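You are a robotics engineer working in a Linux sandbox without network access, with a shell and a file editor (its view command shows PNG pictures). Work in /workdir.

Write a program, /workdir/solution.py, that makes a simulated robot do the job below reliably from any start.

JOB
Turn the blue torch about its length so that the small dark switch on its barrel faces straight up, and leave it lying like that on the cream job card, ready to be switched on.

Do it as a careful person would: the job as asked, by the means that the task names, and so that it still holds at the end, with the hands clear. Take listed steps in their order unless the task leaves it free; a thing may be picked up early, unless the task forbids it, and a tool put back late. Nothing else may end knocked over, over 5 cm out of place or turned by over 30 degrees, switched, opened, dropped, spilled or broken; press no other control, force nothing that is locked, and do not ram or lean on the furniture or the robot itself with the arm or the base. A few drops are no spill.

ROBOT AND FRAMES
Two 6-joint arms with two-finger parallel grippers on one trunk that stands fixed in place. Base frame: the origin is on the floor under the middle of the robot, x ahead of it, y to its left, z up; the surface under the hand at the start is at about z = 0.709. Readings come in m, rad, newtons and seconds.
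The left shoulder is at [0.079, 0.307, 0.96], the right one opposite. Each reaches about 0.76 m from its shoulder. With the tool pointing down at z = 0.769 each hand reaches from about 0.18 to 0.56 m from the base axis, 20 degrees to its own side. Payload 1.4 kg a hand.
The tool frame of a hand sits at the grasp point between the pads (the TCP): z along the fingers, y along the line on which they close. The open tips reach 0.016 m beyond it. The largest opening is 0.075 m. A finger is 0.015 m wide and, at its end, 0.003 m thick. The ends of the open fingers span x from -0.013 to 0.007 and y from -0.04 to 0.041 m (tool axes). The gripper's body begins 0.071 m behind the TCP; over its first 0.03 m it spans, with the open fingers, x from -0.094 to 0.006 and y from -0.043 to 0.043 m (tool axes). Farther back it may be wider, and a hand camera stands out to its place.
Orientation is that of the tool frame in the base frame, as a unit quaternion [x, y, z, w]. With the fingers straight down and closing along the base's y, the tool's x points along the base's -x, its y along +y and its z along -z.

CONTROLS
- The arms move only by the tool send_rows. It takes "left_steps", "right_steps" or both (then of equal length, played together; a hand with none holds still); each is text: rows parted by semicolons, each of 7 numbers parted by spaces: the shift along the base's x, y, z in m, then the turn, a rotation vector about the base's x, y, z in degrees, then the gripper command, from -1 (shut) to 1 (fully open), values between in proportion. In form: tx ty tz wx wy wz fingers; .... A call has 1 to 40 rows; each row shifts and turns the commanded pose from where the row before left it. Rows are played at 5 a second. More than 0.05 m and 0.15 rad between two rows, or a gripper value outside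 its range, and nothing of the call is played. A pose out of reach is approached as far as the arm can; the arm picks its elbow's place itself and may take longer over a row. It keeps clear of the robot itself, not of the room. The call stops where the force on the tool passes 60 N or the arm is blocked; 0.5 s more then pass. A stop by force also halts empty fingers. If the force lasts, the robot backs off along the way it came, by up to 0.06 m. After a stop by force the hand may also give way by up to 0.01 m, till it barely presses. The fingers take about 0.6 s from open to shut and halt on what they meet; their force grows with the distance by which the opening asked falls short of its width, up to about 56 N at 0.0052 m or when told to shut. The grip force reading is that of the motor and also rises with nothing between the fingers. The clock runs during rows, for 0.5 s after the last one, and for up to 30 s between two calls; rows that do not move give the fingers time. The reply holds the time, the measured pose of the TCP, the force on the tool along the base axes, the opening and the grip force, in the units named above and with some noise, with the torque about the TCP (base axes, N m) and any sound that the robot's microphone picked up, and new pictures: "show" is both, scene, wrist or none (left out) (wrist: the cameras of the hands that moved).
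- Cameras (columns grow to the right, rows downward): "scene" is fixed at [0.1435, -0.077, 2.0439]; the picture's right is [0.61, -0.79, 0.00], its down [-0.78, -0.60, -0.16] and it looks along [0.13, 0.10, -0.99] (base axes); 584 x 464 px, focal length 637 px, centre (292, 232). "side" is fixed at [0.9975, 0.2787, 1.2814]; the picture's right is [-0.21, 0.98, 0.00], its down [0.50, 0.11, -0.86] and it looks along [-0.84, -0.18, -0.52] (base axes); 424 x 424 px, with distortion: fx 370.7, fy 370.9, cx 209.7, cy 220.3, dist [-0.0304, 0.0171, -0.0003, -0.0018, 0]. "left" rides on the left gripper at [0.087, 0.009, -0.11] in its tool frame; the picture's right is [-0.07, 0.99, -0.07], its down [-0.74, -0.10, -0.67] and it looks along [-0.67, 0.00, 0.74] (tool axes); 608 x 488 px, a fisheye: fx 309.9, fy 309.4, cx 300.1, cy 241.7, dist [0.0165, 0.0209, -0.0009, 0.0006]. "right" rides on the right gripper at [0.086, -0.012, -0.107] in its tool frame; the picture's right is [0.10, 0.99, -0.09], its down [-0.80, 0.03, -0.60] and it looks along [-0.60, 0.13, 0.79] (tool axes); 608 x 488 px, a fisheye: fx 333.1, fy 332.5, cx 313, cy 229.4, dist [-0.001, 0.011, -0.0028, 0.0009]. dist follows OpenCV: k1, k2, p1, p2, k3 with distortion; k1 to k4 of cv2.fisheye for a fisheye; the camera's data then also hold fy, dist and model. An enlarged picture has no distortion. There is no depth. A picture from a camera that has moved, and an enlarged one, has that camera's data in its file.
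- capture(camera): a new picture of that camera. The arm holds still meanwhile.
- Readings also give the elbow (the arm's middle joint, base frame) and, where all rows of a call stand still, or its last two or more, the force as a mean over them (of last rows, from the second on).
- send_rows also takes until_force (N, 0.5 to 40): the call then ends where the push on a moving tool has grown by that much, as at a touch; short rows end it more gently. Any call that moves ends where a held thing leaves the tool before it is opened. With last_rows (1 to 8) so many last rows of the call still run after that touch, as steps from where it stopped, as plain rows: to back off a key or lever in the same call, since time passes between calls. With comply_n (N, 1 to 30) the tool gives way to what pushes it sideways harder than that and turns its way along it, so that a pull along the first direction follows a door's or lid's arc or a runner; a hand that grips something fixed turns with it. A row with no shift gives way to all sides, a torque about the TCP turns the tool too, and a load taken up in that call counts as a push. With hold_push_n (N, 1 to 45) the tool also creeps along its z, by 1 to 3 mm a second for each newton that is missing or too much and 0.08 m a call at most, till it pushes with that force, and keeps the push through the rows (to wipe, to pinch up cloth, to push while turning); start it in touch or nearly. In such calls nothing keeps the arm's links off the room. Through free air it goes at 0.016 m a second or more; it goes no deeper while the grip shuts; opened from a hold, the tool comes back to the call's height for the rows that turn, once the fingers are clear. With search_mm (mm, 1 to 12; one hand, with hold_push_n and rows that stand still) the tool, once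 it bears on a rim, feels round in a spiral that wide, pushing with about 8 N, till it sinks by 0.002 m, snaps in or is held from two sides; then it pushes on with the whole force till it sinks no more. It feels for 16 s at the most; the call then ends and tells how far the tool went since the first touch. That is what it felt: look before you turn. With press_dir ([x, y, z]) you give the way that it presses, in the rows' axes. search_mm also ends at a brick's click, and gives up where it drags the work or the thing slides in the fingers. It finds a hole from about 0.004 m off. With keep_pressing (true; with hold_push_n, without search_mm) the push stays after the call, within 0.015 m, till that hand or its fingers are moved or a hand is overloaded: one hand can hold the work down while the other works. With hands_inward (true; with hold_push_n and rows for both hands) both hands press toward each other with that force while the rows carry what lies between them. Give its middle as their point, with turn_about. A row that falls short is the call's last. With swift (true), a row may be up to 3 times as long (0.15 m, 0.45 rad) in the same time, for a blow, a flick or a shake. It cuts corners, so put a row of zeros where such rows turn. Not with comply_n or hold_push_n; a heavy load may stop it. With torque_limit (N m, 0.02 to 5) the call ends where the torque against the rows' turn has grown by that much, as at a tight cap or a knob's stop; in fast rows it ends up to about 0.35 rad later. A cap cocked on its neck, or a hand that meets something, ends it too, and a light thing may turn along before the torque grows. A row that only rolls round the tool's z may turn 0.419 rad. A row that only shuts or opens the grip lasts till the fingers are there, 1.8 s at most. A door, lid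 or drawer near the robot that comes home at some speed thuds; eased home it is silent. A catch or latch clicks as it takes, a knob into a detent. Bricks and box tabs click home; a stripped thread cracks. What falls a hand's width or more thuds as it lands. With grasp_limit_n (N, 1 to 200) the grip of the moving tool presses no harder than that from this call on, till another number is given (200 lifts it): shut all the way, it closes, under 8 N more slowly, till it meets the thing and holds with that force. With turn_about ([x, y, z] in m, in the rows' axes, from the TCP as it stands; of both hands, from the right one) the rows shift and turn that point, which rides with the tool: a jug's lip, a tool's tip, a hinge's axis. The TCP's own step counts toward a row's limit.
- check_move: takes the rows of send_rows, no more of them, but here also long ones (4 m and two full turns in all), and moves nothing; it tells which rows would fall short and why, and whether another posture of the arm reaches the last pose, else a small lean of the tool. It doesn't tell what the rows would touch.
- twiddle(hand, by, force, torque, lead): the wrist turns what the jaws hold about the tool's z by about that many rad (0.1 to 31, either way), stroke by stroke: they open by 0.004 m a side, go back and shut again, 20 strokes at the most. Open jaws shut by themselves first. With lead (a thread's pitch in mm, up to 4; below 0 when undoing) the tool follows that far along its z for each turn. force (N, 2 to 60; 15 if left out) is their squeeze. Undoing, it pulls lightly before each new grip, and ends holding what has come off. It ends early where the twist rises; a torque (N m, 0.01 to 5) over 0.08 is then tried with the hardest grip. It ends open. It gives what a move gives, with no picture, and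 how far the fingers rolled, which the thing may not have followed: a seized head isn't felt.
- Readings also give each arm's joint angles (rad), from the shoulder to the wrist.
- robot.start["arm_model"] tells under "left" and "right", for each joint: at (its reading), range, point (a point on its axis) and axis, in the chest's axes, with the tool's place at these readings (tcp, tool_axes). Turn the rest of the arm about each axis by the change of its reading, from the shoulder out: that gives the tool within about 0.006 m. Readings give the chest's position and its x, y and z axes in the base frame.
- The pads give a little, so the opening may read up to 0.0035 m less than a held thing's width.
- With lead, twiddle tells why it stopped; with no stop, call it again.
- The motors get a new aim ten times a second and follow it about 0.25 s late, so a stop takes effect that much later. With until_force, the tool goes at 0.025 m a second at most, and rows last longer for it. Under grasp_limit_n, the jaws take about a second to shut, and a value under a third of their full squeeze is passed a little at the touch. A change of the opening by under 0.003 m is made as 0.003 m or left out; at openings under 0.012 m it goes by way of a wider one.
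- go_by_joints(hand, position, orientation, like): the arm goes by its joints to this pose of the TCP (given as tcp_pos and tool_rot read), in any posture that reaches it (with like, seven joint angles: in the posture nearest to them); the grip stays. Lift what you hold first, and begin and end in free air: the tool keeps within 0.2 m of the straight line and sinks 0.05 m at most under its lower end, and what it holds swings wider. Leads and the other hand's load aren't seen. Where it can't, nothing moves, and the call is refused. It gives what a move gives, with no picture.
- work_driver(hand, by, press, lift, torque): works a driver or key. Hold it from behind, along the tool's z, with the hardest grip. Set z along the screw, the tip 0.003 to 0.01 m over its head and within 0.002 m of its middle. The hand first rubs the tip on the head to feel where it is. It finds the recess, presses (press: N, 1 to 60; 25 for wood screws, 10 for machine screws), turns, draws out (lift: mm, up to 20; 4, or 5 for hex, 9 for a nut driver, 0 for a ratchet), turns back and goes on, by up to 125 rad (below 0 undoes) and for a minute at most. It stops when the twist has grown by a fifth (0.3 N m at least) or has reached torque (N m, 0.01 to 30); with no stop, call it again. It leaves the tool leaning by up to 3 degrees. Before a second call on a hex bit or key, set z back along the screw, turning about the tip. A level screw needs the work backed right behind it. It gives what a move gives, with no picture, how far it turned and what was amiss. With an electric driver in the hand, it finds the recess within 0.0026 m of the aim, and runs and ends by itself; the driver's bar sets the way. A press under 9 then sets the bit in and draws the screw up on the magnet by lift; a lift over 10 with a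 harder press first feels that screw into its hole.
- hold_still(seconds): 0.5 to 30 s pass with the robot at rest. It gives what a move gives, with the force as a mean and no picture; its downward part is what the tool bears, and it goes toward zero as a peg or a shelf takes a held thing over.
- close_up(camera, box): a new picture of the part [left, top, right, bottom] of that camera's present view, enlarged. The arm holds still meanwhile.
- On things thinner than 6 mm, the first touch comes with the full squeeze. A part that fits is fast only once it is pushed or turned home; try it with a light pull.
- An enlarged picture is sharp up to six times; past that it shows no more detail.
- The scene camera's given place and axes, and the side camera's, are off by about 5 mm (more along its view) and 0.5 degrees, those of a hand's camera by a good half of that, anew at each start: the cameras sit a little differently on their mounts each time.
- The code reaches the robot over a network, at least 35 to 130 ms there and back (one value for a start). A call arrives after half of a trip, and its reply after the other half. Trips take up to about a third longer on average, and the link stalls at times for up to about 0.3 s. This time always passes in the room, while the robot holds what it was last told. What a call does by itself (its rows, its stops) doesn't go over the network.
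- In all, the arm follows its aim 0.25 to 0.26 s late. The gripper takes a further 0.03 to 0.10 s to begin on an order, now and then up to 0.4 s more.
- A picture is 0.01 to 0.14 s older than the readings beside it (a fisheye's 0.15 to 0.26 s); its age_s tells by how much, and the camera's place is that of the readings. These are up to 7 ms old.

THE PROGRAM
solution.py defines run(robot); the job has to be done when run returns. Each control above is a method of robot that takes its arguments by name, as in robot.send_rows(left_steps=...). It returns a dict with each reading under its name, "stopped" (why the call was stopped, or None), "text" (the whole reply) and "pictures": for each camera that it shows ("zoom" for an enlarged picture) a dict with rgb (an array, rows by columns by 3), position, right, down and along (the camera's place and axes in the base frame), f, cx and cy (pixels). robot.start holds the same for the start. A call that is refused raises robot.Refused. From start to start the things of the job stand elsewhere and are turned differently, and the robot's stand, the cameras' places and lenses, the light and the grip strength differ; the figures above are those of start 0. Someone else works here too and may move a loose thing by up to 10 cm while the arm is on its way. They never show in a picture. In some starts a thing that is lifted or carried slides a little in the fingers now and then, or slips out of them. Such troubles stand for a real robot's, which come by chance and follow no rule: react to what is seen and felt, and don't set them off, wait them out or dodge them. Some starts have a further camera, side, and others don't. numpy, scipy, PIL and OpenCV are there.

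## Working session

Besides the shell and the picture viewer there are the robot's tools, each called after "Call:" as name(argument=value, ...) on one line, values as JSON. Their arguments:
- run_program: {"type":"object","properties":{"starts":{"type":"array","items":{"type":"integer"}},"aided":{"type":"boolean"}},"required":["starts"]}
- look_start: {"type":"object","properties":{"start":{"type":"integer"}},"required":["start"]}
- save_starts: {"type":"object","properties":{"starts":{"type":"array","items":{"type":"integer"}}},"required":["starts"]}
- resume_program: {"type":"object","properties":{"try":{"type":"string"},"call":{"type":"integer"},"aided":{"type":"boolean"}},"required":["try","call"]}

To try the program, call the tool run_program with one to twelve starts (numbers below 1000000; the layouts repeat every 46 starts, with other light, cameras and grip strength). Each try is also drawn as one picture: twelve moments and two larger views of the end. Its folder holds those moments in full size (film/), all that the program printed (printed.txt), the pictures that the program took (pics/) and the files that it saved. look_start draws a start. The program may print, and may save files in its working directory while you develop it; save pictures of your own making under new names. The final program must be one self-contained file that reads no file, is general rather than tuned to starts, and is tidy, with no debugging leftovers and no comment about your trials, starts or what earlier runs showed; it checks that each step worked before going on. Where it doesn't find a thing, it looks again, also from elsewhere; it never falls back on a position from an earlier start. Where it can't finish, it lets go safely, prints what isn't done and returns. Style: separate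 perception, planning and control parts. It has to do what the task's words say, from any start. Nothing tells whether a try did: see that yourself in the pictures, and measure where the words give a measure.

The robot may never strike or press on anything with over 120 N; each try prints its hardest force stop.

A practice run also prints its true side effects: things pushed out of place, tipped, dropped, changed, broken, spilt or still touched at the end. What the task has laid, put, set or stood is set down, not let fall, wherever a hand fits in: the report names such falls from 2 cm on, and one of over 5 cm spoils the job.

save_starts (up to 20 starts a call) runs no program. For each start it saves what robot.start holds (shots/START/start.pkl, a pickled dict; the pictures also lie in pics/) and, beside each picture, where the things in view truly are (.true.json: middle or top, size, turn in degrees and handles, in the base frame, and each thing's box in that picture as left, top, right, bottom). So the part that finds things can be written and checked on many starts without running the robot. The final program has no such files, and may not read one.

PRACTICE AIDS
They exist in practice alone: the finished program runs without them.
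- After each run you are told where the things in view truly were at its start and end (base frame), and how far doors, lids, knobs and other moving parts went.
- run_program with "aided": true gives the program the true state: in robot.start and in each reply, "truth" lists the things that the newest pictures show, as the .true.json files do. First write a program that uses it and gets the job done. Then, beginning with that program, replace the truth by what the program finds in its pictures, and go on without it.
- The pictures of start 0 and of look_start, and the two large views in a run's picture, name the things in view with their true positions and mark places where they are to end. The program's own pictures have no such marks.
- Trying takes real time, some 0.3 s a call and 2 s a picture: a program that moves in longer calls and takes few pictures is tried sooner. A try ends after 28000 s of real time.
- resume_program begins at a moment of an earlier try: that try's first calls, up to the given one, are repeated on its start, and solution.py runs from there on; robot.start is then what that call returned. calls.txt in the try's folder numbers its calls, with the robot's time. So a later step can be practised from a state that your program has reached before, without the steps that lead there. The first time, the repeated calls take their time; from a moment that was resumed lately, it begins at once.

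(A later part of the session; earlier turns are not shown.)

View /workdir/runs/008_start0/film.png

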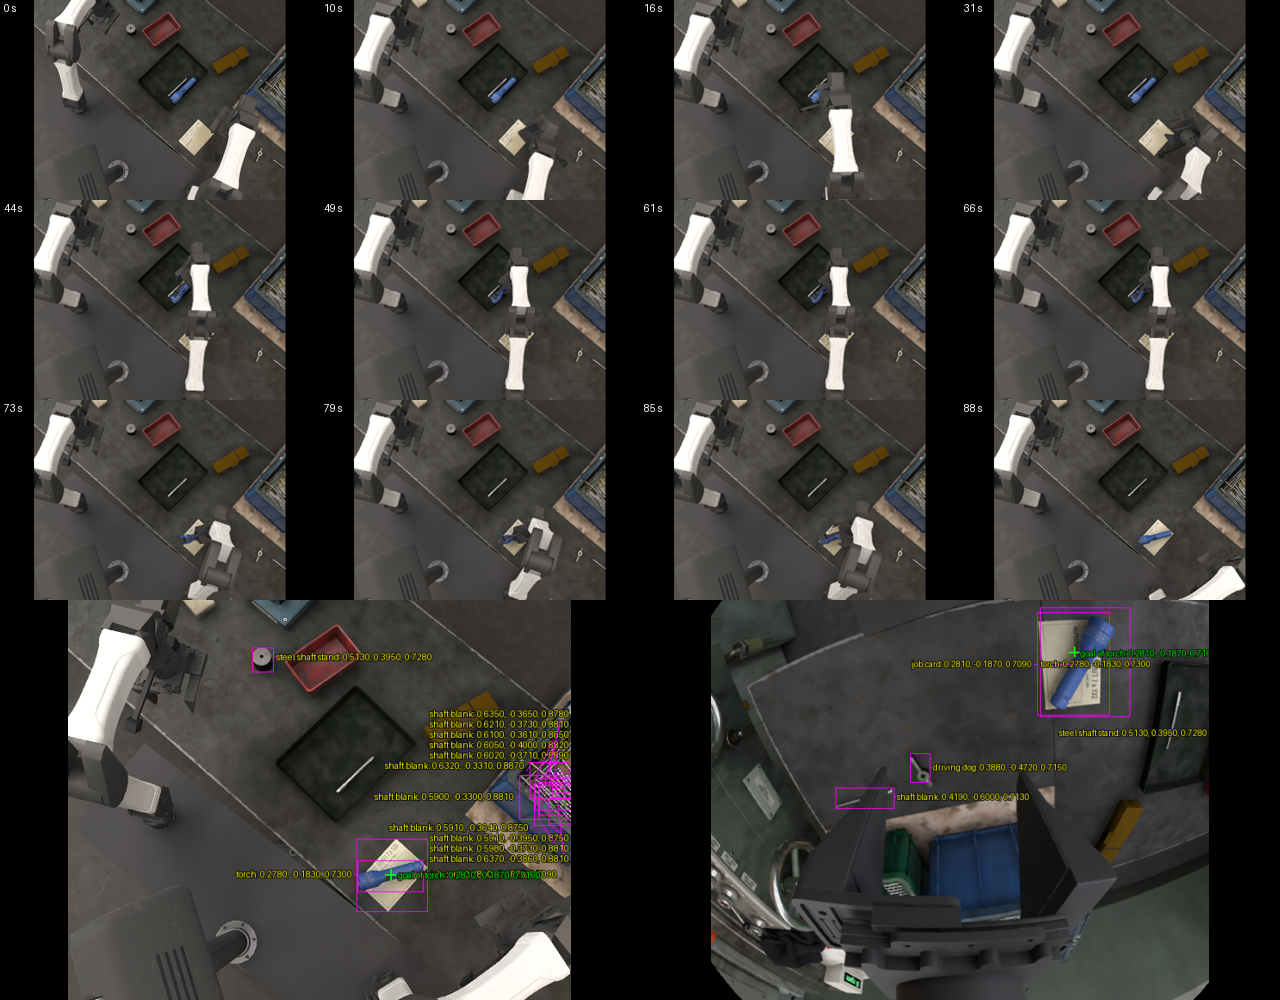

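```bash
cd /workdir; ls; wc -l src/*.py dev/hooks.py; cat src/p0_geometry.py
```

```text
dev
pics
runs
shots
solution.py
src
start0
  121 src/p0_geometry.py
  528 src/p1_perception.py
  159 src/p2_planning.py
  111 src/p3_control.py
  262 src/p4_job.py
   70 dev/hooks.py
 1251 total
"""Lay the blue torch on the cream job card with its switch on top."""

from dataclasses import dataclass, replace

import cv2
import numpy as np
from scipy import ndimage
from scipy.optimize import least_squares
from scipy.spatial.transform import Rotation

# ======================================================================
# Geometry. Poses are 4 x 4 matrices; most functions take stacks of them.
# ======================================================================

DEG = np.pi / 180
X, Y, Z = np.eye(3)
SIDES = {"left": 1, "right": -1}
REAL_JOINTS = [0, 1, 3, 4, 5, 6]
FINGERS_DOWN = np.diag([-1.0, 1.0, -1.0, 1.0])
TIP_REACH = 0.016
FULL_OPENING = 0.075


def wrap(angle):
    return (angle + np.pi) % (2 * np.pi) - np.pi


def norm(vectors):
    return np.linalg.norm(vectors, axis=-1)


def unit(vectors):
    return vectors / (norm(vectors)[..., None] + 1e-12)


def angle_about(axis, start, end):
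    """Signed angle from start to end, seen along axis."""
    along = (start * end).sum(-1) - (start @ axis) * (end @ axis)
    return np.arctan2(np.cross(start, end) @ axis, along)


def shift(x=0.0, y=0.0, z=0.0):
    offset = np.stack(np.broadcast_arrays(x, y, z), -1)
    pose = np.tile(np.eye(4), offset.shape[:-1] + (1, 1))
    pose[..., :3, 3] = offset
    return pose


def turn(axis, angle, point=(0.0, 0.0, 0.0)):
    x, y, z = axis
    twist = np.array([[0, -z, y, 0], [z, 0, -x, 0], [-y, x, 0, 0], [0, 0, 0, 0.0]])
    twist[:3, 3] = -twist[:3, :3] @ point
    angle = np.asarray(angle)[..., None, None]
    return np.eye(4) + np.sin(angle) * twist + (1 - np.cos(angle)) * (twist @ twist)


def make_pose(position, rotation):
    pose = np.eye(4)
    pose[:3, :3], pose[:3, 3] = rotation.as_matrix(), position
    return pose


def apply(pose, points):
    return points @ np.swapaxes(pose[..., :3, :3], -1, -2) + pose[..., None, :3, 3]


class Arm:
    """Kinematics of one arm: a swivel, three parallel hinges and a two-axis wrist."""

    def __init__(self, start, side):
        model = start["arm_model"][side]
        chest = np.array(start["chest position"])
        self.side = side
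        self.zero = np.array(model["at"])[REAL_JOINTS]
        self.limits = np.array(model["range"])[REAL_JOINTS]
        self.axes = unit(np.array(model["axis"])[REAL_JOINTS])
        self.points = np.array(model["point"])[REAL_JOINTS] + chest
        self.tool = make_pose(model["tcp"] + chest, Rotation.from_matrix(np.transpose(model["tool_axes"])))
        self.wrist = self.points[4] + self.axes[4] * ((self.points[5] - self.points[4]) @ self.axes[4])

    def pose(self, joints):
        pose = self.tool
        for i in reversed(range(6)):
            pose = turn(self.axes[i], joints[..., i] - self.zero[i], self.points[i]) @ pose
        return pose

    def _in_plane(self, vectors):
        """Vectors as complex numbers that the hinges turn by a phase."""
        return vectors @ Z + 1j * (vectors @ np.cross(self.axes[1], Z))

    def _bend_at_zero(self):
        upper, fore = self._in_plane(np.diff(self.points[1:4], axis=0))
        return np.angle(fore / upper)

    def solve(self, pose):
        """Elbow-up joint angles for a tool pose; slack() tells whether they are usable."""
        axes, points = self.axes, self.points
        motion = pose @ np.linalg.inv(self.tool)
        wrist = apply(motion, self.wrist[None])[..., 0, :]
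        swivel = angle_about(axes[0], self.wrist - points[0], wrist - points[0])
        motion = turn(axes[0], -swivel, points[0]) @ motion
        wrist = apply(motion, self.wrist[None])[..., 0, :]
        last_axis = motion[..., :3, :3] @ axes[5]
        pitch = np.angle(self._in_plane(last_axis) / self._in_plane(axes[5]))
        upper, fore = self._in_plane(np.diff(points[1:4], axis=0))
        span = self._in_plane(wrist - points[1]) - self._in_plane(self.wrist - points[3]) * np.exp(1j * pitch)
        cosine = (abs(span) ** 2 - abs(upper) ** 2 - abs(fore) ** 2) / (2 * abs(upper * fore))
        elbow = np.arccos(np.clip(cosine, -1, 1)) - self._bend_at_zero()
        shoulder = np.angle(span / (upper + fore * np.exp(1j * elbow)))
        motion = turn(axes[1], -pitch) @ motion
        sway = angle_about(axes[4], axes[5], motion[..., :3, :3] @ axes[5])
        motion = turn(axes[4], -sway) @ motion
        spin = angle_about(axes[5], axes[4], motion[..., :3, :3] @ axes[4])
        return self.zero + np.stack([swivel, shoulder, elbow, pitch - shoulder - elbow, sway, spin], -1)

    def slack(self, joints):
        """Angle left before a joint meets its end or the elbow is all but straight."""
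        to_ends = np.minimum(joints - self.limits[:, 0], self.limits[:, 1] - joints).min(-1)
        return np.minimum(to_ends, joints[..., 2] - self.zero[2] + self._bend_at_zero() - 0.2)
```

```bash
cd /workdir; cat src/p1_perception.py
```

```text
# ======================================================================
# Perception
# ======================================================================

# Outline of the torch, in torch lengths: (distance from the lens, radius).
PROFILE = np.array([
    (0, 0), (0, 0.118), (0.012, 0.132), (0.225, 0.132), (0.26, 0.127), (0.365, 0.09),
    (0.85, 0.09), (0.87, 0.085), (0.895, 0.092), (0.98, 0.092), (0.997, 0.065), (1, 0)])
BARREL_RADIUS = 0.092
RESTING_HEIGHT = 0.119
RESTING_PITCH = 3 * DEG
USUAL_LENGTH = 0.165
USUAL_CARD = (0.148, 0.105)
SWITCH_SPAN = (0.41, 0.52)
ROLLS = np.arange(-180, 180, 2) * DEG
SEARCH_RADIUS = 1.0
RIM_HEIGHT = 0.036


@dataclass
class Torch:
    """Its x runs from lens to tail; roll is the switch's angle from straight up about x."""
    centre: np.ndarray
    yaw: float
    pitch: float
    length: float
    roll: float = 0.0

    @classmethod
    def at(cls, pose, length):
        yaw, pitch, roll = Rotation.from_matrix(pose[:3, :3]).as_euler("ZYX")
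        return cls(pose[:3, 3], yaw, pitch, length, roll)

    def level_pose(self):
        return shift(*self.centre) @ turn(Z, self.yaw) @ turn(Y, self.pitch)

    def pose(self):
        return self.level_pose() @ turn(X, self.roll)

    def axis_points(self, stations):
        return apply(self.level_pose(), np.outer(np.subtract(stations, 0.5) * self.length, X))

    def landmarks(self):
        return self.axis_points([0, 1])


@dataclass
class Card:
    """Its x runs along the long side; it lies on the bench, so it also gives the bench's height."""
    centre: np.ndarray
    yaw: float
    size: np.ndarray

    @classmethod
    def between(cls, corners):
        """From four corners in the order of landmarks()."""
        along = (corners[0] + corners[3] - corners[1] - corners[2]) / 2
        across = (corners[0] + corners[1] - corners[2] - corners[3]) / 2
        return cls(corners.mean(0), np.arctan2(along[1], along[0]), norm(np.array([along, across])))

    def pose(self):
        return shift(*self.centre) @ turn(Z, self.yaw)

    def landmarks(self):
        signs = np.array([(1, 1, 0), (-1, 1, 0), (-1, -1, 0), (1, -1, 0)])
        return apply(self.pose(), signs * np.append(self.size, 0) / 2)

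    def margin(self, points):
        """How far points lie inside the card's edge, seen from above."""
        local = (points - self.centre) @ self.pose()[:3, :2]
        return (self.size / 2 - abs(local)).min(-1)


class View:
    """One picture with its lens model and its colours measured against the grey of the room."""

    def __init__(self, camera, picture, joints=None):
        self.camera, self.joints = camera, joints
        axes = np.column_stack([picture["right"], picture["down"], picture["along"]])
        self.read_pose = self.pose = make_pose(picture["position"], Rotation.from_matrix(axes))
        self.focal = np.array([picture["f"], picture.get("fy", picture["f"])])
        self.middle = np.array([picture["cx"], picture["cy"]]) - 0.5
        self.fisheye = picture.get("model") == "fisheye"
        self.distortion = np.array(picture.get("dist", np.zeros(5)), float)

        image = cv2.GaussianBlur(picture["rgb"].astype(np.float32), (0, 0), 0.7)
        self.extent = np.array(image.shape[1::-1])
        samples = image[::3, ::3].reshape(-1, 3) + 1
        grey = np.median(samples, 0)
        for spread in (0.3, 0.15):
            ratio = samples / grey
            plain = (np.ptp(ratio, axis=1) <= spread * ratio.max(1)) & (abs(ratio.mean(1) - 1.3) < 0.6)
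            grey = np.median(samples[plain], 0) if plain.any() else grey
        red, green, blue = np.moveaxis(image / grey, -1, 0)
        self.light = (red + green) / 2
        self.blue = blue - red
        self.tint = self.blue / (blue + red + 0.3)
        self.pink = (red - green) / (red + green + 0.3)
        self.teal = (green - red) / np.maximum(self.blue, 0.01)

    def _distort(self, flat):
        x, y = np.moveaxis(flat, -1, 0)
        square = x * x + y * y
        if self.fisheye:
            return flat * np.polyval([*self.distortion[::-1], 1], square)[..., None]
        k1, k2, p1, p2, k3 = self.distortion
        gain = np.polyval([k3, k2, k1, 1], np.minimum(square, 1)) + 2 * (p1 * y + p2 * x)
        return flat * gain[..., None] + square[..., None] * [p2, p1]

    def rays(self, pixels):
        """Unit rays through pixels, in the camera's axes."""
        flat = seen = (pixels - self.middle) / self.focal
        for _ in range(12):
            flat = flat + 0.7 * (seen - self._distort(flat))
        angle = (norm(flat) if self.fisheye else np.arctan(norm(flat)))[..., None]
        return np.concatenate([unit(flat) * np.sin(angle), np.cos(angle)], -1)

    def bearings(self, points):
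        return unit((points - self.pose[:3, 3]) @ self.pose[:3, :3])

    def project(self, points):
        rays = self.bearings(points)
        angle = np.minimum(np.arctan2(norm(rays[..., :2]), rays[..., 2]), 1.5)[..., None]
        flat = unit(rays[..., :2]) * (angle if self.fisheye else np.tan(angle))
        return self._distort(flat) * self.focal + self.middle

    def on_plane(self, pixels, height):
        rays = self.rays(pixels) @ self.pose[:3, :3].T
        return self.pose[:3, 3] + rays * (height - self.pose[2, 3]) / np.minimum(rays[..., 2:], -0.05)

    def pixel_size(self, point):
        return norm(point - self.pose[:3, 3]) / self.focal[0]

    def frames(self, pixels, border=4):
        return ((pixels >= border) & (pixels < self.extent - border)).all(-1)


def sample(image, pixels):
    return ndimage.map_coordinates(image, [pixels[..., 1], pixels[..., 0]], order=1, mode="nearest")


def blobs(mask, least):
    """The connected parts of a mask that have at least so many pixels."""
    labels, _ = ndimage.label(mask)
    return [labels == label for label in np.flatnonzero(np.bincount(labels.ravel()) >= least) if label]


def outline(view, mask, strength):
    """Sub-pixel points, with tangents, where strength falls off at the rim of a mask."""
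    points, tangents = [np.zeros((0, 2))], [np.zeros((0, 2))]
    steps = np.arange(-3, 3.1, 0.5)
    for contour in cv2.findContours(mask.astype(np.uint8), cv2.RETR_EXTERNAL, cv2.CHAIN_APPROX_NONE)[0]:
        rim = contour[:, 0].astype(float)
        if len(rim) < 30:
            continue
        tangent = unit(ndimage.gaussian_filter1d(rim, 2.5, axis=0, order=1, mode="wrap"))
        outward = tangent[:, ::-1] * [-1, 1]
        fall = -np.diff(sample(strength, rim[:, None] + steps[:, None] * outward[:, None]))
        weight = np.maximum(fall, 0) ** 2 + 1e-12
        edge = rim + outward * (weight @ (steps[1:] - 0.25) / weight.sum(1))[:, None]
        points.append(edge[view.frames(rim)])
        tangents.append(tangent[view.frames(rim)])
    return np.concatenate(points), np.concatenate(tangents)


def profile_distances(step=0.004):
    """Table of the signed distance to PROFILE, for stations from -1 to 2 and radii up to 1."""
    grid = np.stack(np.meshgrid(np.arange(-1, 2, step), np.arange(0, 1, step), indexing="ij"), -1)
    distance = np.full(grid.shape[:2], np.inf)
    for start, stretch in zip(PROFILE, np.diff(PROFILE, axis=0)):
        share = np.clip((grid - start) @ stretch / (stretch @ stretch), 0, 1)
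        distance = np.minimum(distance, norm(grid - start - share[..., None] * stretch))
    inside = grid[..., 1] < np.interp(grid[..., 0], *PROFILE[1:].T, left=0)
    table = np.where(inside, -distance, distance)
    return lambda station, radius: sample(table, np.stack([radius, station + 1], -1) / step)


DISTANCE_TO_PROFILE = profile_distances()


def silhouette_gaps(view, rays, torch):
    """By how many pixels each ray passes outside the torch (below zero: inside)."""
    camera = np.linalg.inv(torch.level_pose()) @ view.pose
    origin, rays = camera[:3, 3] / torch.length + X / 2, rays @ camera[:3, :3].T
    crossing = -(rays[:, 1:] @ origin[1:]) / ((rays[:, 1:] ** 2).sum(1) + 1e-9)
    nearest = np.outer(np.clip(origin[0] + crossing * rays[:, 0], 0, 1), X)
    depth, span = ((nearest - origin) * rays).sum(1), 0.35
    for count in (25, 9, 9):
        depths = depth[:, None] + np.linspace(-span, span, count)
        points = origin + depths[..., None] * rays[:, None]
        gaps = DISTANCE_TO_PROFILE(points[..., 0], norm(points[..., 1:]))
        depth, span = depths[np.arange(len(rays)), gaps.argmin(1)], span * 2 / (count - 1)
    return gaps.min(1) / np.maximum(depth, 0.2) * view.focal[0]


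def fit_torch(view, rays, guess):
    """Fit the torch's silhouette to outline rays; gives the torch and a score of at most 1.

    Rays inside the silhouette may come from what hides the torch, so they count far less than rays outside.
    """
    def build(values):
        return replace(guess, centre=guess.centre + values[:3], yaw=guess.yaw + values[3],
                       pitch=guess.pitch + values[4])

    def residuals(values, scale):
        gaps = silhouette_gaps(view, rays, build(values)) / scale
        return np.append(gaps / (1 + gaps ** 2) ** np.where(gaps > 0, 0.25, 0.5), values[4] / (2 * DEG))

    pixels = guess.length / view.pixel_size(guess.centre)
    tolerance = 0.7 + 0.004 * pixels
    values = np.zeros(5)
    for scale in (0.15 * pixels, 0.03 * pixels, 0.7 * tolerance):
        values = least_squares(residuals, values, args=(scale,), x_scale=[0.01] * 3 + [0.1] * 2,
                               ftol=1e-3, max_nfev=20).x
    torch = build(values)
    gaps = silhouette_gaps(view, rays, torch)
    return torch, np.mean(abs(gaps) < tolerance) - 2 * np.mean(gaps > 2 * tolerance)


def blue_blobs(view):
    """Patches of the torch's blue, which is lighter and less green than the blue of crates and bins."""
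    for blob in blobs(ndimage.binary_opening((view.tint > 0.14) & (view.teal < 0.6) & (view.blue > 0.2)), 150):
        strength = np.percentile(view.blue[blob], 75)
        if strength > 0.5:
            bright = ndimage.binary_opening(blob & (view.blue > 0.3 * strength))
            yield from blobs(ndimage.binary_fill_holes(ndimage.binary_closing(bright, iterations=2)), 150)


def outline_rays(view, blob, count=120):
    edge, _ = outline(view, blob, view.blue)
    return view.rays(edge[::len(edge) // count + 1])


def covered_share(view, blob, torch):
    """How much of the torch's length falls on the blob."""
    pixels = view.project(torch.axis_points(np.linspace(0.08, 0.97, 20)))
    return np.mean(view.frames(pixels, 0) & (sample(blob.astype(np.float32), pixels) > 0.5))


def find_torch(view, bench, length, least_score=0.6):
    """The blue shape in a view that has the outline and about the size of the lying torch."""
    best, best_score = None, least_score
    height = bench + 0.03
    for blob in blue_blobs(view):
        area = view.on_plane(np.argwhere(blob)[::5, ::-1], height)
        middle = area.mean(0)
        along, across = np.linalg.svd(area - middle, full_matrices=False)[2][:2]
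        reach = (area - middle) @ along
        rays = outline_rays(view, blob)
        slender = 0.6 < np.ptp(reach) / length < 1.7 and np.ptp(area @ across) < 0.7 * length
        if not slender or len(rays) < 40 or np.median(view.teal[blob]) > 0.42 or norm(middle[:2]) > SEARCH_RADIUS:
            continue
        middle = middle + along * (reach.max() + reach.min()) / 2
        for tail in (along, -along):
            torch, score = fit_torch(view, rays, Torch(middle, np.arctan2(tail[1], tail[0]), RESTING_PITCH, length))
            nearness = (view.pose[2, 3] - torch.centre[2]) / (view.pose[2, 3] - height)
            if score > best_score and 0.65 < nearness < 1.5 and covered_share(view, blob, torch) >= 0.85:
                best, best_score = torch, score
    return best


def track_torch(view, expected):
    """The torch where it is about as expected, also if fingers or the picture's edge hide part of it."""
    parts = [blob for blob in blue_blobs(view) if covered_share(view, blob, expected) > 0]
    if not parts:
        return None
    blob = np.any(parts, axis=0)
    rays = outline_rays(view, blob, 250)
    rays = rays[silhouette_gaps(view, rays, expected) * view.pixel_size(expected.centre) < 0.025]
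    if len(rays) < 40:
        return None
    torch, score = fit_torch(view, rays, expected)
    DEBUG.append((torch, score))
    return torch if score > 0.45 and covered_share(view, blob, torch) >= 0.6 else None


def switch_evidence(view, torch):
    """For each of ROLLS: above zero where the barrel is dark at the switch's station, below where it is blue."""
    pose = torch.level_pose()
    radial = turn(X, ROLLS)[:, :3, 2]

    def blueness(stations):
        rings = (np.subtract(stations, 0.5)[:, None, None] * X + 0.096 * radial) * torch.length
        pixels = view.project(apply(pose, rings))
        return sample(view.blue, pixels) * view.frames(pixels, 0)

    beside = blueness([SWITCH_SPAN[0] - 0.04, SWITCH_SPAN[1] + 0.07]).min(0)
    dark = 1 - blueness(np.linspace(*SWITCH_SPAN, 9)[2:-2]).mean(0) / np.maximum(beside, 0.1)
    facing = radial @ pose[:3, :3].T @ unit(view.pose[:3, 3] - torch.centre)
    weight = np.clip((facing - 0.3) / 0.2, 0, 1) * (beside > 0.4) * 0.001 / view.pixel_size(torch.centre)
    return weight * (np.clip(dark, 0, 1) - 0.5)


def switch_roll(evidence):
    """The angle of the dark patch in summed evidence, or None if no switch shows."""
    smooth = ndimage.gaussian_filter1d(evidence, 3, mode="wrap")
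    if smooth.max() < 0.08:
        return None
    near = abs(wrap(ROLLS - ROLLS[smooth.argmax()])) < 40 * DEG
    dark = np.clip(evidence / smooth.max(), 0, 0.4)
    return np.angle((dark * near) @ np.exp(1j * ROLLS))


def card_sides(view, blob, bench):
    """Four lines around a pale blob on the bench, as (normal, offset, whether a real edge was seen)."""
    pixels, tangents = outline(view, blob, view.light)
    if len(pixels) < 60:
        return None
    points = view.on_plane(pixels, bench)
    grain = view.pixel_size(points.mean(0))
    normals = unit(np.cross(view.on_plane(pixels + tangents, bench) - points, Z))[:, :2]
    points = points[:, :2]
    hull = cv2.convexHull(points.astype(np.float32))
    outer = np.array([cv2.pointPolygonTest(hull, tuple(point), True) for point in points]) < 2 * grain
    heading = np.angle(((normals[outer] @ [1, 1j]) ** 4).sum()) / 4
    sides = []
    for angle in heading + np.arange(4) * np.pi / 2:
        outward = np.array([np.cos(angle), np.sin(angle)])
        side = (outward, (points @ outward).max(), False)
        edge = points[outer & (normals @ outward > np.cos(20 * DEG))]
        if len(edge) >= 12:
            dx, dy, *through = cv2.fitLine((edge / grain).astype(np.float32), cv2.DIST_WELSCH, 0.7, 0.01, 1e-4)[:, 0]
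            normal = np.array([dy, -dx]) * np.sign(outward @ [dy, -dx])
            offset = normal @ through * grain
            on_line = edge[abs(edge @ normal - offset) < grain]
            if len(on_line) >= 12 and np.ptp(on_line @ [dx, dy]) > 0.03 and normal @ outward > np.cos(12 * DEG):
                side = (normal, offset, True)
        sides.append(side)
    return sides


def pale_blobs(view):
    """Bright patches at several thresholds; parts that only the torch divides count as one."""
    blue = ndimage.binary_dilation(view.tint > 0.08, iterations=3)
    for level in (1.45, 1.8, 2.3):
        pale = ndimage.binary_opening((view.light > level) & (abs(view.tint + 0.09) < 0.15))
        pale = ndimage.binary_fill_holes(pale)
        yield from blobs(pale, 500)
        for blob in blobs(pale | blue, 500):
            if len(blobs(blob & pale, 60)) > 1:
                yield blob & pale


def find_card(view, bench, size, tolerance):
    """Corners of the printed cream rectangle of about that size, and whether all its edges were seen."""
    best, best_score = (None, False), -np.inf
    for blob in pale_blobs(view):
        sides = card_sides(view, blob, bench)
        if sides is None:
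            continue
        normals, offsets, seen = map(np.array, zip(*sides))
        corners = np.array([[*np.linalg.solve(normals[[i - 1, i]], offsets[[i - 1, i]]), bench] for i in range(4)])
        if np.diff(Card.between(corners).size) > 0:
            corners = np.roll(corners, 1, axis=0)
        card = Card.between(corners)
        scale = card.size / size
        whole = seen.all() and abs(scale - 1).max() < tolerance and np.ptp(scale) < tolerance / 2
        if seen.sum() < 2 or scale.max() > 1 + tolerance or scale.prod() < 0.5:
            continue
        grid = np.mgrid[-0.44:0.45:0.02, -0.42:0.43:0.03, 0:1].reshape(3, -1).T * np.append(card.size, 0)
        pixels = view.project(apply(card.pose(), grid))
        inside = sample(blob.astype(np.float32), pixels) > 0.99
        if inside.mean() < 0.4:
            continue
        pixels = pixels[inside]
        paper = cv2.morphologyEx(view.light, cv2.MORPH_CLOSE, np.ones((9, 9)))
        ink = np.mean(sample(view.light, pixels) < 0.88 * sample(paper, pixels))
        cream = -np.percentile(sample(view.tint, pixels), 25)
        score = 2 * whole + inside.mean() - np.ptp(scale) - abs(scale - 1).max()
        if ink > 0.03 and cream > 0.03 and np.median(sample(view.pink, pixels)) < 0.055 and score > best_score:
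            best, best_score = (corners, whole), score
    return best


class Survey:
    """Bundle adjustment of joint offsets, camera mounts, bench height and the things' sizes and places.

    Each thing has a list of places: a sighting that contradicts the earlier ones opens a new place.
    """

    JOINT_SPREAD = np.array([1.5, 1.5, 2, 3, 3, 3.5]) * DEG
    PLAY_SPREAD = np.full(6, 0.15 * DEG)
    HAND_MOUNT_SPREAD = np.array([0.003] * 3 + [0.3 * DEG] * 3)
    FIXED_MOUNT_SPREAD = np.array([0.005, 0.005, 0.01] + [0.5 * DEG] * 3)
    PIXEL_NOISE = {"card": 0.4, "torch": 1.5}

    def __init__(self, arms, bench):
        self.arms = arms
        self.priors = {"bench": ([bench], [0.06]), "card size": (USUAL_CARD, (0.01, 0.007)),
                       "length": ([USUAL_LENGTH], [0.015])}
        self.priors.update({side: (np.zeros(6), self.JOINT_SPREAD) for side in arms})
        self.values = {name: np.array(mean) for name, (mean, _) in self.priors.items()}
        self.sightings = []
        self.places = {}
        self.misfit = 0.0

    @property
    def bench(self):
        return self.values["bench"][0]

    @property
    def length(self):
        return self.values["length"][0]

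    @property
    def card_size(self):
        return self.values["card size"]

    def joint_offsets(self, side):
        return self.values[side]

    def camera_pose(self, view, values=None):
        values = values or self.values
        mount = values.get(("mount", view.camera), np.zeros(6))
        pose = view.read_pose @ make_pose(mount[:3], Rotation.from_rotvec(mount[3:]))
        if view.joints is None:
            return pose
        joints = view.joints + values[view.camera] + values.get(view, 0)
        true, read = self.arms[view.camera].pose(np.array([joints, view.joints]))
        return true @ np.linalg.solve(read, pose)

    def thing(self, kind):
        return self._thing_at(self.places[kind], self.values) if kind in self.places else None

    def views_of(self, kind):
        """The views that show a thing at its latest place."""
        return [view for view, seen in self.sightings if self.places.get(kind) in seen]

    def add(self, view):
        """Use whatever the view shows in full; tells whether it showed anything that fits."""
        found = {}
        corners, whole = find_card(view, self.bench, self.card_size, 0.3)
        if whole:
            found["card"] = corners
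        torch = find_torch(view, self.bench, self.length, 0.75)
        if torch:
            found["torch"] = torch.landmarks()
        known = set(found) & set(self.places)
        for moved in (set(), {"torch"}, {"card"}, {"card", "torch"}):
            if found and moved <= known and self._try_adding(view, found, known - moved):
                return True
        return False

    def _try_adding(self, view, found, unmoved):
        priors, places, seen = dict(self.priors), dict(self.places), {}
        on_hand = view.joints is not None
        priors["mount", view.camera] = (np.zeros(6), self.HAND_MOUNT_SPREAD if on_hand else self.FIXED_MOUNT_SPREAD)
        if on_hand:
            priors[view] = (np.zeros(6), self.PLAY_SPREAD)
        for kind, points in found.items():
            yaw = angle_about(Z, X, points[0] - points[1] if kind == "card" else points[1] - points[0])
            if kind not in unmoved:
                places[kind] = (kind, len(self.sightings))
                count = 3 if kind == "card" else 5
                priors[places[kind]] = ([*points.mean(0)[:2], yaw, 0.03, RESTING_PITCH][:count],
                                        [0.3, 0.3, 1, 0.015, 1 * DEG][:count])
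            elif kind == "card" and np.cos(yaw - self.thing(kind).yaw) < 0:
                points = np.roll(points, 2, axis=0)
            seen[places[kind]] = view.bearings(points)
        sightings = self.sightings + [(view, seen)]
        values, misfit = self._solve(priors, sightings)
        print("  add", view.camera, list(found), unmoved, round(misfit - self.misfit, 1))
        if misfit > self.misfit + 60:
            return False
        self.priors, self.places, self.sightings, self.values, self.misfit = priors, places, sightings, values, misfit
        for earlier, _ in sightings:
            earlier.pose = self.camera_pose(earlier)
        return True

    @staticmethod
    def _thing_at(place, values):
        x, y, yaw, *rest = values[place]
        bench = values["bench"][0]
        if place[0] == "card":
            return Card(np.array([x, y, bench]), yaw, values["card size"])
        return Torch(np.array([x, y, bench + rest[0]]), yaw, rest[1], values["length"][0])

    def _solve(self, priors, sightings):
        means, spreads = (np.concatenate(part) for part in zip(*priors.values()))
        cuts = np.cumsum([len(mean) for mean, _ in priors.values()])

        def unpack(scaled):
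            return dict(zip(priors, np.split(means + scaled * spreads, cuts)))

        def residuals(scaled):
            values, errors = unpack(scaled), [scaled]
            places = {place for _, seen in sightings for place in seen}
            landmarks = {place: self._thing_at(place, values).landmarks() for place in places}
            for view, seen in sightings:
                camera = self.camera_pose(view, values)
                for place, bearings in seen.items():
                    expected = unit((landmarks[place] - camera[:3, 3]) @ camera[:3, :3])
                    errors.append((expected - bearings).ravel() * view.focal[0] / self.PIXEL_NOISE[place[0]])
            return np.concatenate(errors)

        start = np.concatenate([self.values.get(name, mean) for name, (mean, _) in priors.items()])
        result = least_squares(residuals, (start - means) / spreads, method="lm", ftol=1e-3)
        return unpack(result.x), 2 * result.cost


class Obstacles:
    """Distance to what may stand on the bench, from an overhead view.

    Dark areas count as trays of RIM_HEIGHT; coloured things count as being as tall as their silhouettes allow.
    """

    CELL = RIM_HEIGHT / 4

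    def __init__(self, view, bench, torch):
        light = ndimage.median_filter(view.light, 5)
        dark = ndimage.binary_opening(light < 0.62 * np.median(light), iterations=2)
        tall = np.zeros(light.shape, np.uint8)
        for blob in blobs(ndimage.binary_opening(abs(view.tint + 0.04) > 0.17, iterations=2), 200):
            if covered_share(view, blob, torch) < 0.2:
                cv2.fillConvexPoly(tall, cv2.convexHull(cv2.findNonZero(blob.astype(np.uint8))), 1)
        self.corner = np.array([0.1, -0.55, bench])
        cells = np.moveaxis(np.mgrid[:100, :122, :34], 0, -1)
        pixels = view.project(self.corner + cells * self.CELL)
        filled = sample(tall, pixels) * (cells[..., 2] <= 27) | sample(dark.astype(np.uint8), pixels) * (cells[..., 2] <= 4)
        filled[:, :, 0] = 1
        self.field = ndimage.distance_transform_edt(np.cumprod(filled, axis=2) == 0) * self.CELL

    def distance(self, points):
        cells = np.moveaxis((points - self.corner) / self.CELL, -1, 0)
        return ndimage.map_coordinates(self.field, cells, order=1, mode="nearest")


DEBUG = []
```

```bash
cd /workdir; cat src/p2_planning.py src/p3_control.py
```

```text
# ======================================================================
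# Planning
# ======================================================================

# The torch rests on one of ten flats, and the switch sits over the edge between two of them.
# The topmost place where the switch stays without a hand on the torch is half a flat from the vertical.
FLAT = 36 * DEG
SWITCH_UP = FLAT / 2
MOST_LEAN = 27 * DEG
TIP_DEPTH = 0.0105
CARRY_HEIGHT = RIM_HEIGHT + 0.008
TURN_HEIGHT = 0.018

# Balls that cover the hand above its fingers, in the tool frame: (x, y, z, radius). The first is the camera.
HAND_BALLS = np.array([
    (0.09, 0, -0.125, 0.02), (0.04, 0, -0.13, 0.012), (-0.044, 0, -0.165, 0.055),
    (-0.09, 0.04, -0.08, 0.02), (-0.09, -0.04, -0.08, 0.02), (-0.005, 0.04, -0.08, 0.018),
    (-0.005, -0.04, -0.08, 0.018), (-0.04, 0, -0.04, 0.02)])


def hinge(shortfall):
    return np.maximum(shortfall, 0)


def nearest_rest(roll):
    return SWITCH_UP + np.round((roll - SWITCH_UP) / FLAT) * FLAT


def grid(*choices):
    return [column.ravel() for column in np.meshgrid(*choices, indexing="ij")]


def line(start, end, count):
    """Poses on the straight way between two poses, without the first."""
    share = np.linspace(0, 1, count + 1)[1:]
    rotation = Rotation.from_matrix(end[:3, :3] @ start[:3, :3].T).as_rotvec()
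    poses = turn(unit(rotation), share * norm(rotation)) @ start
    poses[:, :3, 3] = start[:3, 3] + np.outer(share, end[:3, 3] - start[:3, 3])
    return poses


def raised(pose, height):
    """A hand pose moved upward in the plane of the fingers."""
    across = pose[..., :3, 1]
    upward = unit(Z - across * across[..., 2:])
    return shift(*np.moveaxis(upward * height, -1, 0)) @ pose


def hover(pose):
    """Where the hand's camera sees the whole torch that the hand holds at pose."""
    return raised(pose, 0.055) @ shift(z=-0.025)


class Planner:
    """Chooses poses for one arm. Poses are true ones; joint angles are as the arm reads them."""

    def __init__(self, arm, survey):
        self.arm, self.survey = arm, survey
        self.sign = SIDES[arm.side]
        self.obstacles = None
        self.random = np.random.default_rng(0)

    def joints_for(self, pose):
        return self.arm.solve(pose) - self.survey.joint_offsets(self.arm.side)

    def pose_at(self, joints):
        return self.arm.pose(joints + self.survey.joint_offsets(self.arm.side))

    def slack(self, pose):
        joints = self.arm.solve(pose)
        return np.minimum(self.arm.slack(joints - self.survey.joint_offsets(self.arm.side)),
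                          self.arm.slack(joints) + 0.15)

    def _about_base(self, radius, bearing, height, pitch, lean=0.0, spin=0.0):
        base = shift(*self.arm.points[0, :2]) @ turn(Z, bearing) @ shift(radius, 0, height)
        return base @ turn(Y, -pitch) @ turn(X, lean) @ turn(Z, spin) @ FINGERS_DOWN

    def lookouts(self):
        """High postures near the shoulder from which the hand's camera sweeps the bench; the first is for parking."""
        radius, bearing, rise, pitch = np.transpose([
            (0.21, 23, 0.04, 0), (0.3, -25, 0.1, 30), (0.25, -35, 0.06, 8), (0.26, -65, 0.08, 15)])
        height = self.arm.points[1, 2] + rise
        return self.arm.solve(self._about_base(radius, self.sign * bearing * DEG, height, pitch * DEG))

    def room(self, pose):
        """Least distance of the hand from the bench and the robot itself."""
        centres = apply(pose, HAND_BALLS[:, :3])
        x, y, z = np.moveaxis(centres, -1, 0)
        base = self.arm.points[0]
        beam = np.maximum(x - base[0] - 0.095, z - self.arm.points[1, 2] + 0.095)
        shoulder = np.hypot(x - base[0], y - base[1]) - 0.07
        return (np.min([z - self.survey.bench, beam, shoulder, x - base[0]], axis=0) - HAND_BALLS[:, 3]).min(-1)

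    def clearance(self, pose):
        """Least distance of the hand from what may stand on the bench."""
        return (self.obstacles.distance(apply(pose, HAND_BALLS[:, :3])) - HAND_BALLS[:, 3]).min(-1)

    def effort(self, pose, lift):
        """Cost of working at a pose and above it; infinite where the arm can't."""
        slack = np.min([self.slack(stop) for stop in (pose, hover(pose), shift(z=lift) @ pose)], axis=0)
        room = np.minimum(self.room(pose), self.room(hover(pose)))
        cost = 6 * hinge(0.25 - slack) + 120 * hinge(0.015 - self.clearance(pose)) + 100 * hinge(0.025 - room)
        return np.where((slack > 0.015) & (room > 0.006), cost, np.inf)

    def viewpoint(self, card, torch, earlier, least_height):
        """Joint angles, unlike the earlier ones, at which the hand's camera sees the card and if it can the torch."""
        toward = angle_about(Z, X, card.centre - self.arm.points[0])
        low = [0.2, toward - 0.6, self.survey.bench + least_height, -0.2, -0.55, -1.5]
        high = [0.6, toward + 0.6, self.survey.bench + 0.32, 1.0, 0.55, 1.5]
        poses = self._about_base(*self.random.uniform(low, high, (20000, 6)).T)
        tips = self.obstacles.distance(poses[:, :3, 3])
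        safe = (self.slack(poses) > 0.12) & (self.room(poses) > 0.04) & (np.minimum(self.clearance(poses), tips) > 0.05)
        poses = poses[safe & (self.sign * poses[:, 1, 3] > -0.12) & (self.sign * poses[:, 1, 3] < 0.38)]
        joints = self.joints_for(poses)
        novelty = np.min([norm(joints - other) for other in earlier], axis=0)
        framing = 12 * np.minimum(self._view_margin(poses, card.landmarks()), least_height)
        framing += 0.5 * (self._view_margin(poses, torch.landmarks()) > 0.12)
        return joints[np.argmax(np.minimum(novelty, 1.5) + framing - 4 * norm(poses[:, :3, 3] - card.centre))]

    @staticmethod
    def _view_margin(poses, points):
        """Least angle by which points stay inside the hand camera's picture and clear of the gripper."""
        x, y, z = np.moveaxis(unit(apply(np.linalg.inv(poses), points) - HAND_BALLS[0, :3]), -1, 0)
        down, aside = np.arctan2(-x, z), abs(np.arcsin(y))
        past_gripper = np.maximum(0.6 - down, aside - 0.75 * down + 0.1)
        return np.min([down + 0.02, 0.8 - aside, past_gripper], axis=0).min(-1)

    def grasps(self, torch, card):
        """Hand poses in the torch's level frame, with their costs, best first; each can be put down on the card."""
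        lean, flip, pitch = grid(np.array([0, -1, 1]) * FLAT / 2, [0, np.pi], np.arange(-10, 56, 4) * DEG)
        switch_at_finger = abs(np.cos(torch.roll - lean)) < np.sin(42 * DEG)
        station = np.where(switch_at_finger, SWITCH_SPAN[1] + 0.1, 0.46)
        depth = TIP_DEPTH - 0.01 * abs(lean)
        grasps = (shift((station - 0.5) * torch.length) @ turn(X, lean) @ turn(Z, flip) @ turn(Y, -pitch)
                  @ FINGERS_DOWN @ shift(z=depth / np.cos(pitch) - TIP_REACH))
        costs = self.effort(torch.level_pose() @ grasps, CARRY_HEIGHT) + flip / 2 + abs(pitch - 18 * DEG)
        costs += (lean != 0) * (0.3 if card.margin(torch.centre) > 0 else 16)
        for i in np.flatnonzero(np.isfinite(costs)):
            costs[i] += self.placements(turn(X, -torch.roll) @ grasps[i], torch, card)[0][0]
        order = np.argsort(costs)
        return costs[order], grasps[order]

    def placements(self, hold, torch, card):
        """Torch poses on the card, with their costs, best first. hold is the hand's pose in the torch's frame."""
        upright = -angle_about(X, Z, -hold[:3, 2])
        rests = nearest_rest(upright) + FLAT * np.array([-1, 0, 1])
        roll, swing, along, aside = grid(rests[abs(rests - upright) < MOST_LEAN], np.arange(-90, 91, 10) * DEG,
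                                         np.array([-0.22, -0.15, -0.09, -0.04, 0.05]) * torch.length, [0, -0.02, 0.02])
        poses = (shift(*card.centre) @ turn(Z, torch.yaw + swing) @ shift(along, aside, RESTING_HEIGHT * torch.length)
                 @ turn(Y, RESTING_PITCH) @ turn(X, roll))
        spine = apply(poses, np.outer(np.array([0.08, 0.24, 0.5, 0.97]) - 0.5, X) * torch.length)
        costs = self.effort(poses @ hold, CARRY_HEIGHT) + 0.3 * abs(swing) + 25 * np.hypot(along, aside)
        costs += hinge(0.012 - card.margin(spine)) @ [10, 150, 300, 100]
        costs += 300 * hinge(0.85 * RESTING_HEIGHT * torch.length - self.obstacles.distance(spine[:, :3]).min(-1))
        costs += 12 * abs(wrap(roll - SWITCH_UP)) / FLAT
        order = np.argsort(costs)
        return costs[order], poses[order]


# ======================================================================
# Control
# ======================================================================

GRIP_FORCE = 40
USUAL_FRICTION = np.array([0.15, 0.45, 0.35, 0.25, 0.3, 0.25]) * DEG


class Setback(Exception):
    """A step did not work; the job looks again and retries."""


class Hand:
    """Moves one arm. Its soft joints stop short of their aim, so each is aimed ahead by what it was seen to lag."""

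    def __init__(self, robot, planner):
        self.robot, self.planner = robot, planner
        self.arm, self.side = planner.arm, planner.arm.side
        self.opening = FULL_OPENING
        self.friction = USUAL_FRICTION.copy()
        self.sag = np.zeros(6)
        self._read(robot.start)
        self.aim = self.arm.pose(self.joints)

    @property
    def pose(self):
        return self.planner.pose_at(self.joints)

    def _read(self, reply):
        rotation = Rotation.from_quat(reply[f"{self.side}_tool_rot"])
        self.joints = self.arm.solve(make_pose(reply[f"{self.side}_tcp_pos"], rotation))
        self.width = reply[f"{self.side}_grip_width"]

    def _rows(self, aims):
        aims = np.array([self.aim, *aims])
        rotations = Rotation.from_matrix(aims[:, :3, :3])
        turns = (rotations[1:] * rotations[:-1].inv()).as_rotvec(degrees=True)
        fingers = np.full(len(turns), 2 * self.opening / FULL_OPENING - 1)
        rows = np.column_stack([np.diff(aims[:, :3, 3], axis=0), turns, fingers])
        return {f"{self.side}_steps": "; ".join(" ".join(f"{value:.6f}" for value in row) for row in rows)}

    def _send(self, aims, **options):
        for first in range(0, len(aims), 40):
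            batch = aims[first:first + 40]
            reply = self.robot.send_rows(**self._rows(batch), **options)
            self._read(reply)
            self.aim = batch[-1]
            if reply["stopped"] or "out of reach" in reply["text"]:
                self.aim = self.arm.pose(self.joints)
                raise Setback(f"the {self.side} arm stopped: {reply['stopped'] or 'out of reach'}")

    def can_reach(self, poses):
        reply = self.robot.check_move(**self._rows(self.arm.pose(self.planner.joints_for(np.array(poses)))))
        return f"{self.side} hand would fall short" not in reply

    def _follow(self, waypoints, stride, learn=True):
        """Go through joint waypoints in rows of at most stride metres."""
        path = [self.joints]
        for waypoint in waypoints:
            count = 1
            while True:
                steps = np.linspace(path[-1], waypoint, count + 1)
                poses = self.arm.pose(steps)
                turns = Rotation.from_matrix(poses[1:, :3, :3] @ np.swapaxes(poses[:-1, :3, :3], 1, 2))
                if norm(np.diff(poses[:, :3, 3], axis=0)).max() <= stride and turns.magnitude().max() < 0.1:
                    break
                count += 1
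            path.extend(steps[1:])
        path = np.array(path)
        heading = np.clip(np.diff(path, axis=0) * (len(path) - 1) / (0.08 * DEG), -1, 1)
        aims = self.arm.pose(path[1:] + self.sag + self.friction * heading)
        self._send([*line(self.aim, aims[0], 2), *aims[1:], aims[-1]])
        if learn:
            moved = (self.joints - path[0]) * heading[-1] > 0.1 * DEG
            self.sag += np.clip(path[-1] - self.joints, -2 * DEG, 2 * DEG) * np.where(moved, 1, 0.7)

    def travel(self, joints):
        self._follow([joints], 0.035)

    def glide(self, poses, stride=0.015, learn=True):
        poses = np.reshape(poses, (-1, 4, 4))
        if self.planner.slack(poses).min() < -0.05:
            raise Setback(f"the {self.side} arm can't follow its path")
        self._follow(self.planner.joints_for(poses), stride, learn)

    def settle(self, pose, tolerance):
        for _ in range(5):
            self.glide(pose)
            if norm(self.pose[:3, 3] - pose[:3, 3]) < tolerance:
                return

    def sink(self, pose, direction):
        """Creep to a pose along a direction; gives the distance left where something holds the hand up."""
        def left():
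            return (pose[:3, 3] - self.pose[:3, 3]) @ direction

        asked = left()
        while asked > 0.0005 and left() - asked < 0.006:
            asked = max(asked - 0.005, 0)
            self.glide(shift(*(-asked * direction)) @ pose, learn=False)
        return left()

    def open_to(self, opening):
        self.opening = opening
        self._send([self.aim] * 2)

    def shut(self):
        self.opening = 0.0
        self._send([self.aim] * 4, grasp_limit_n=GRIP_FORCE)
```

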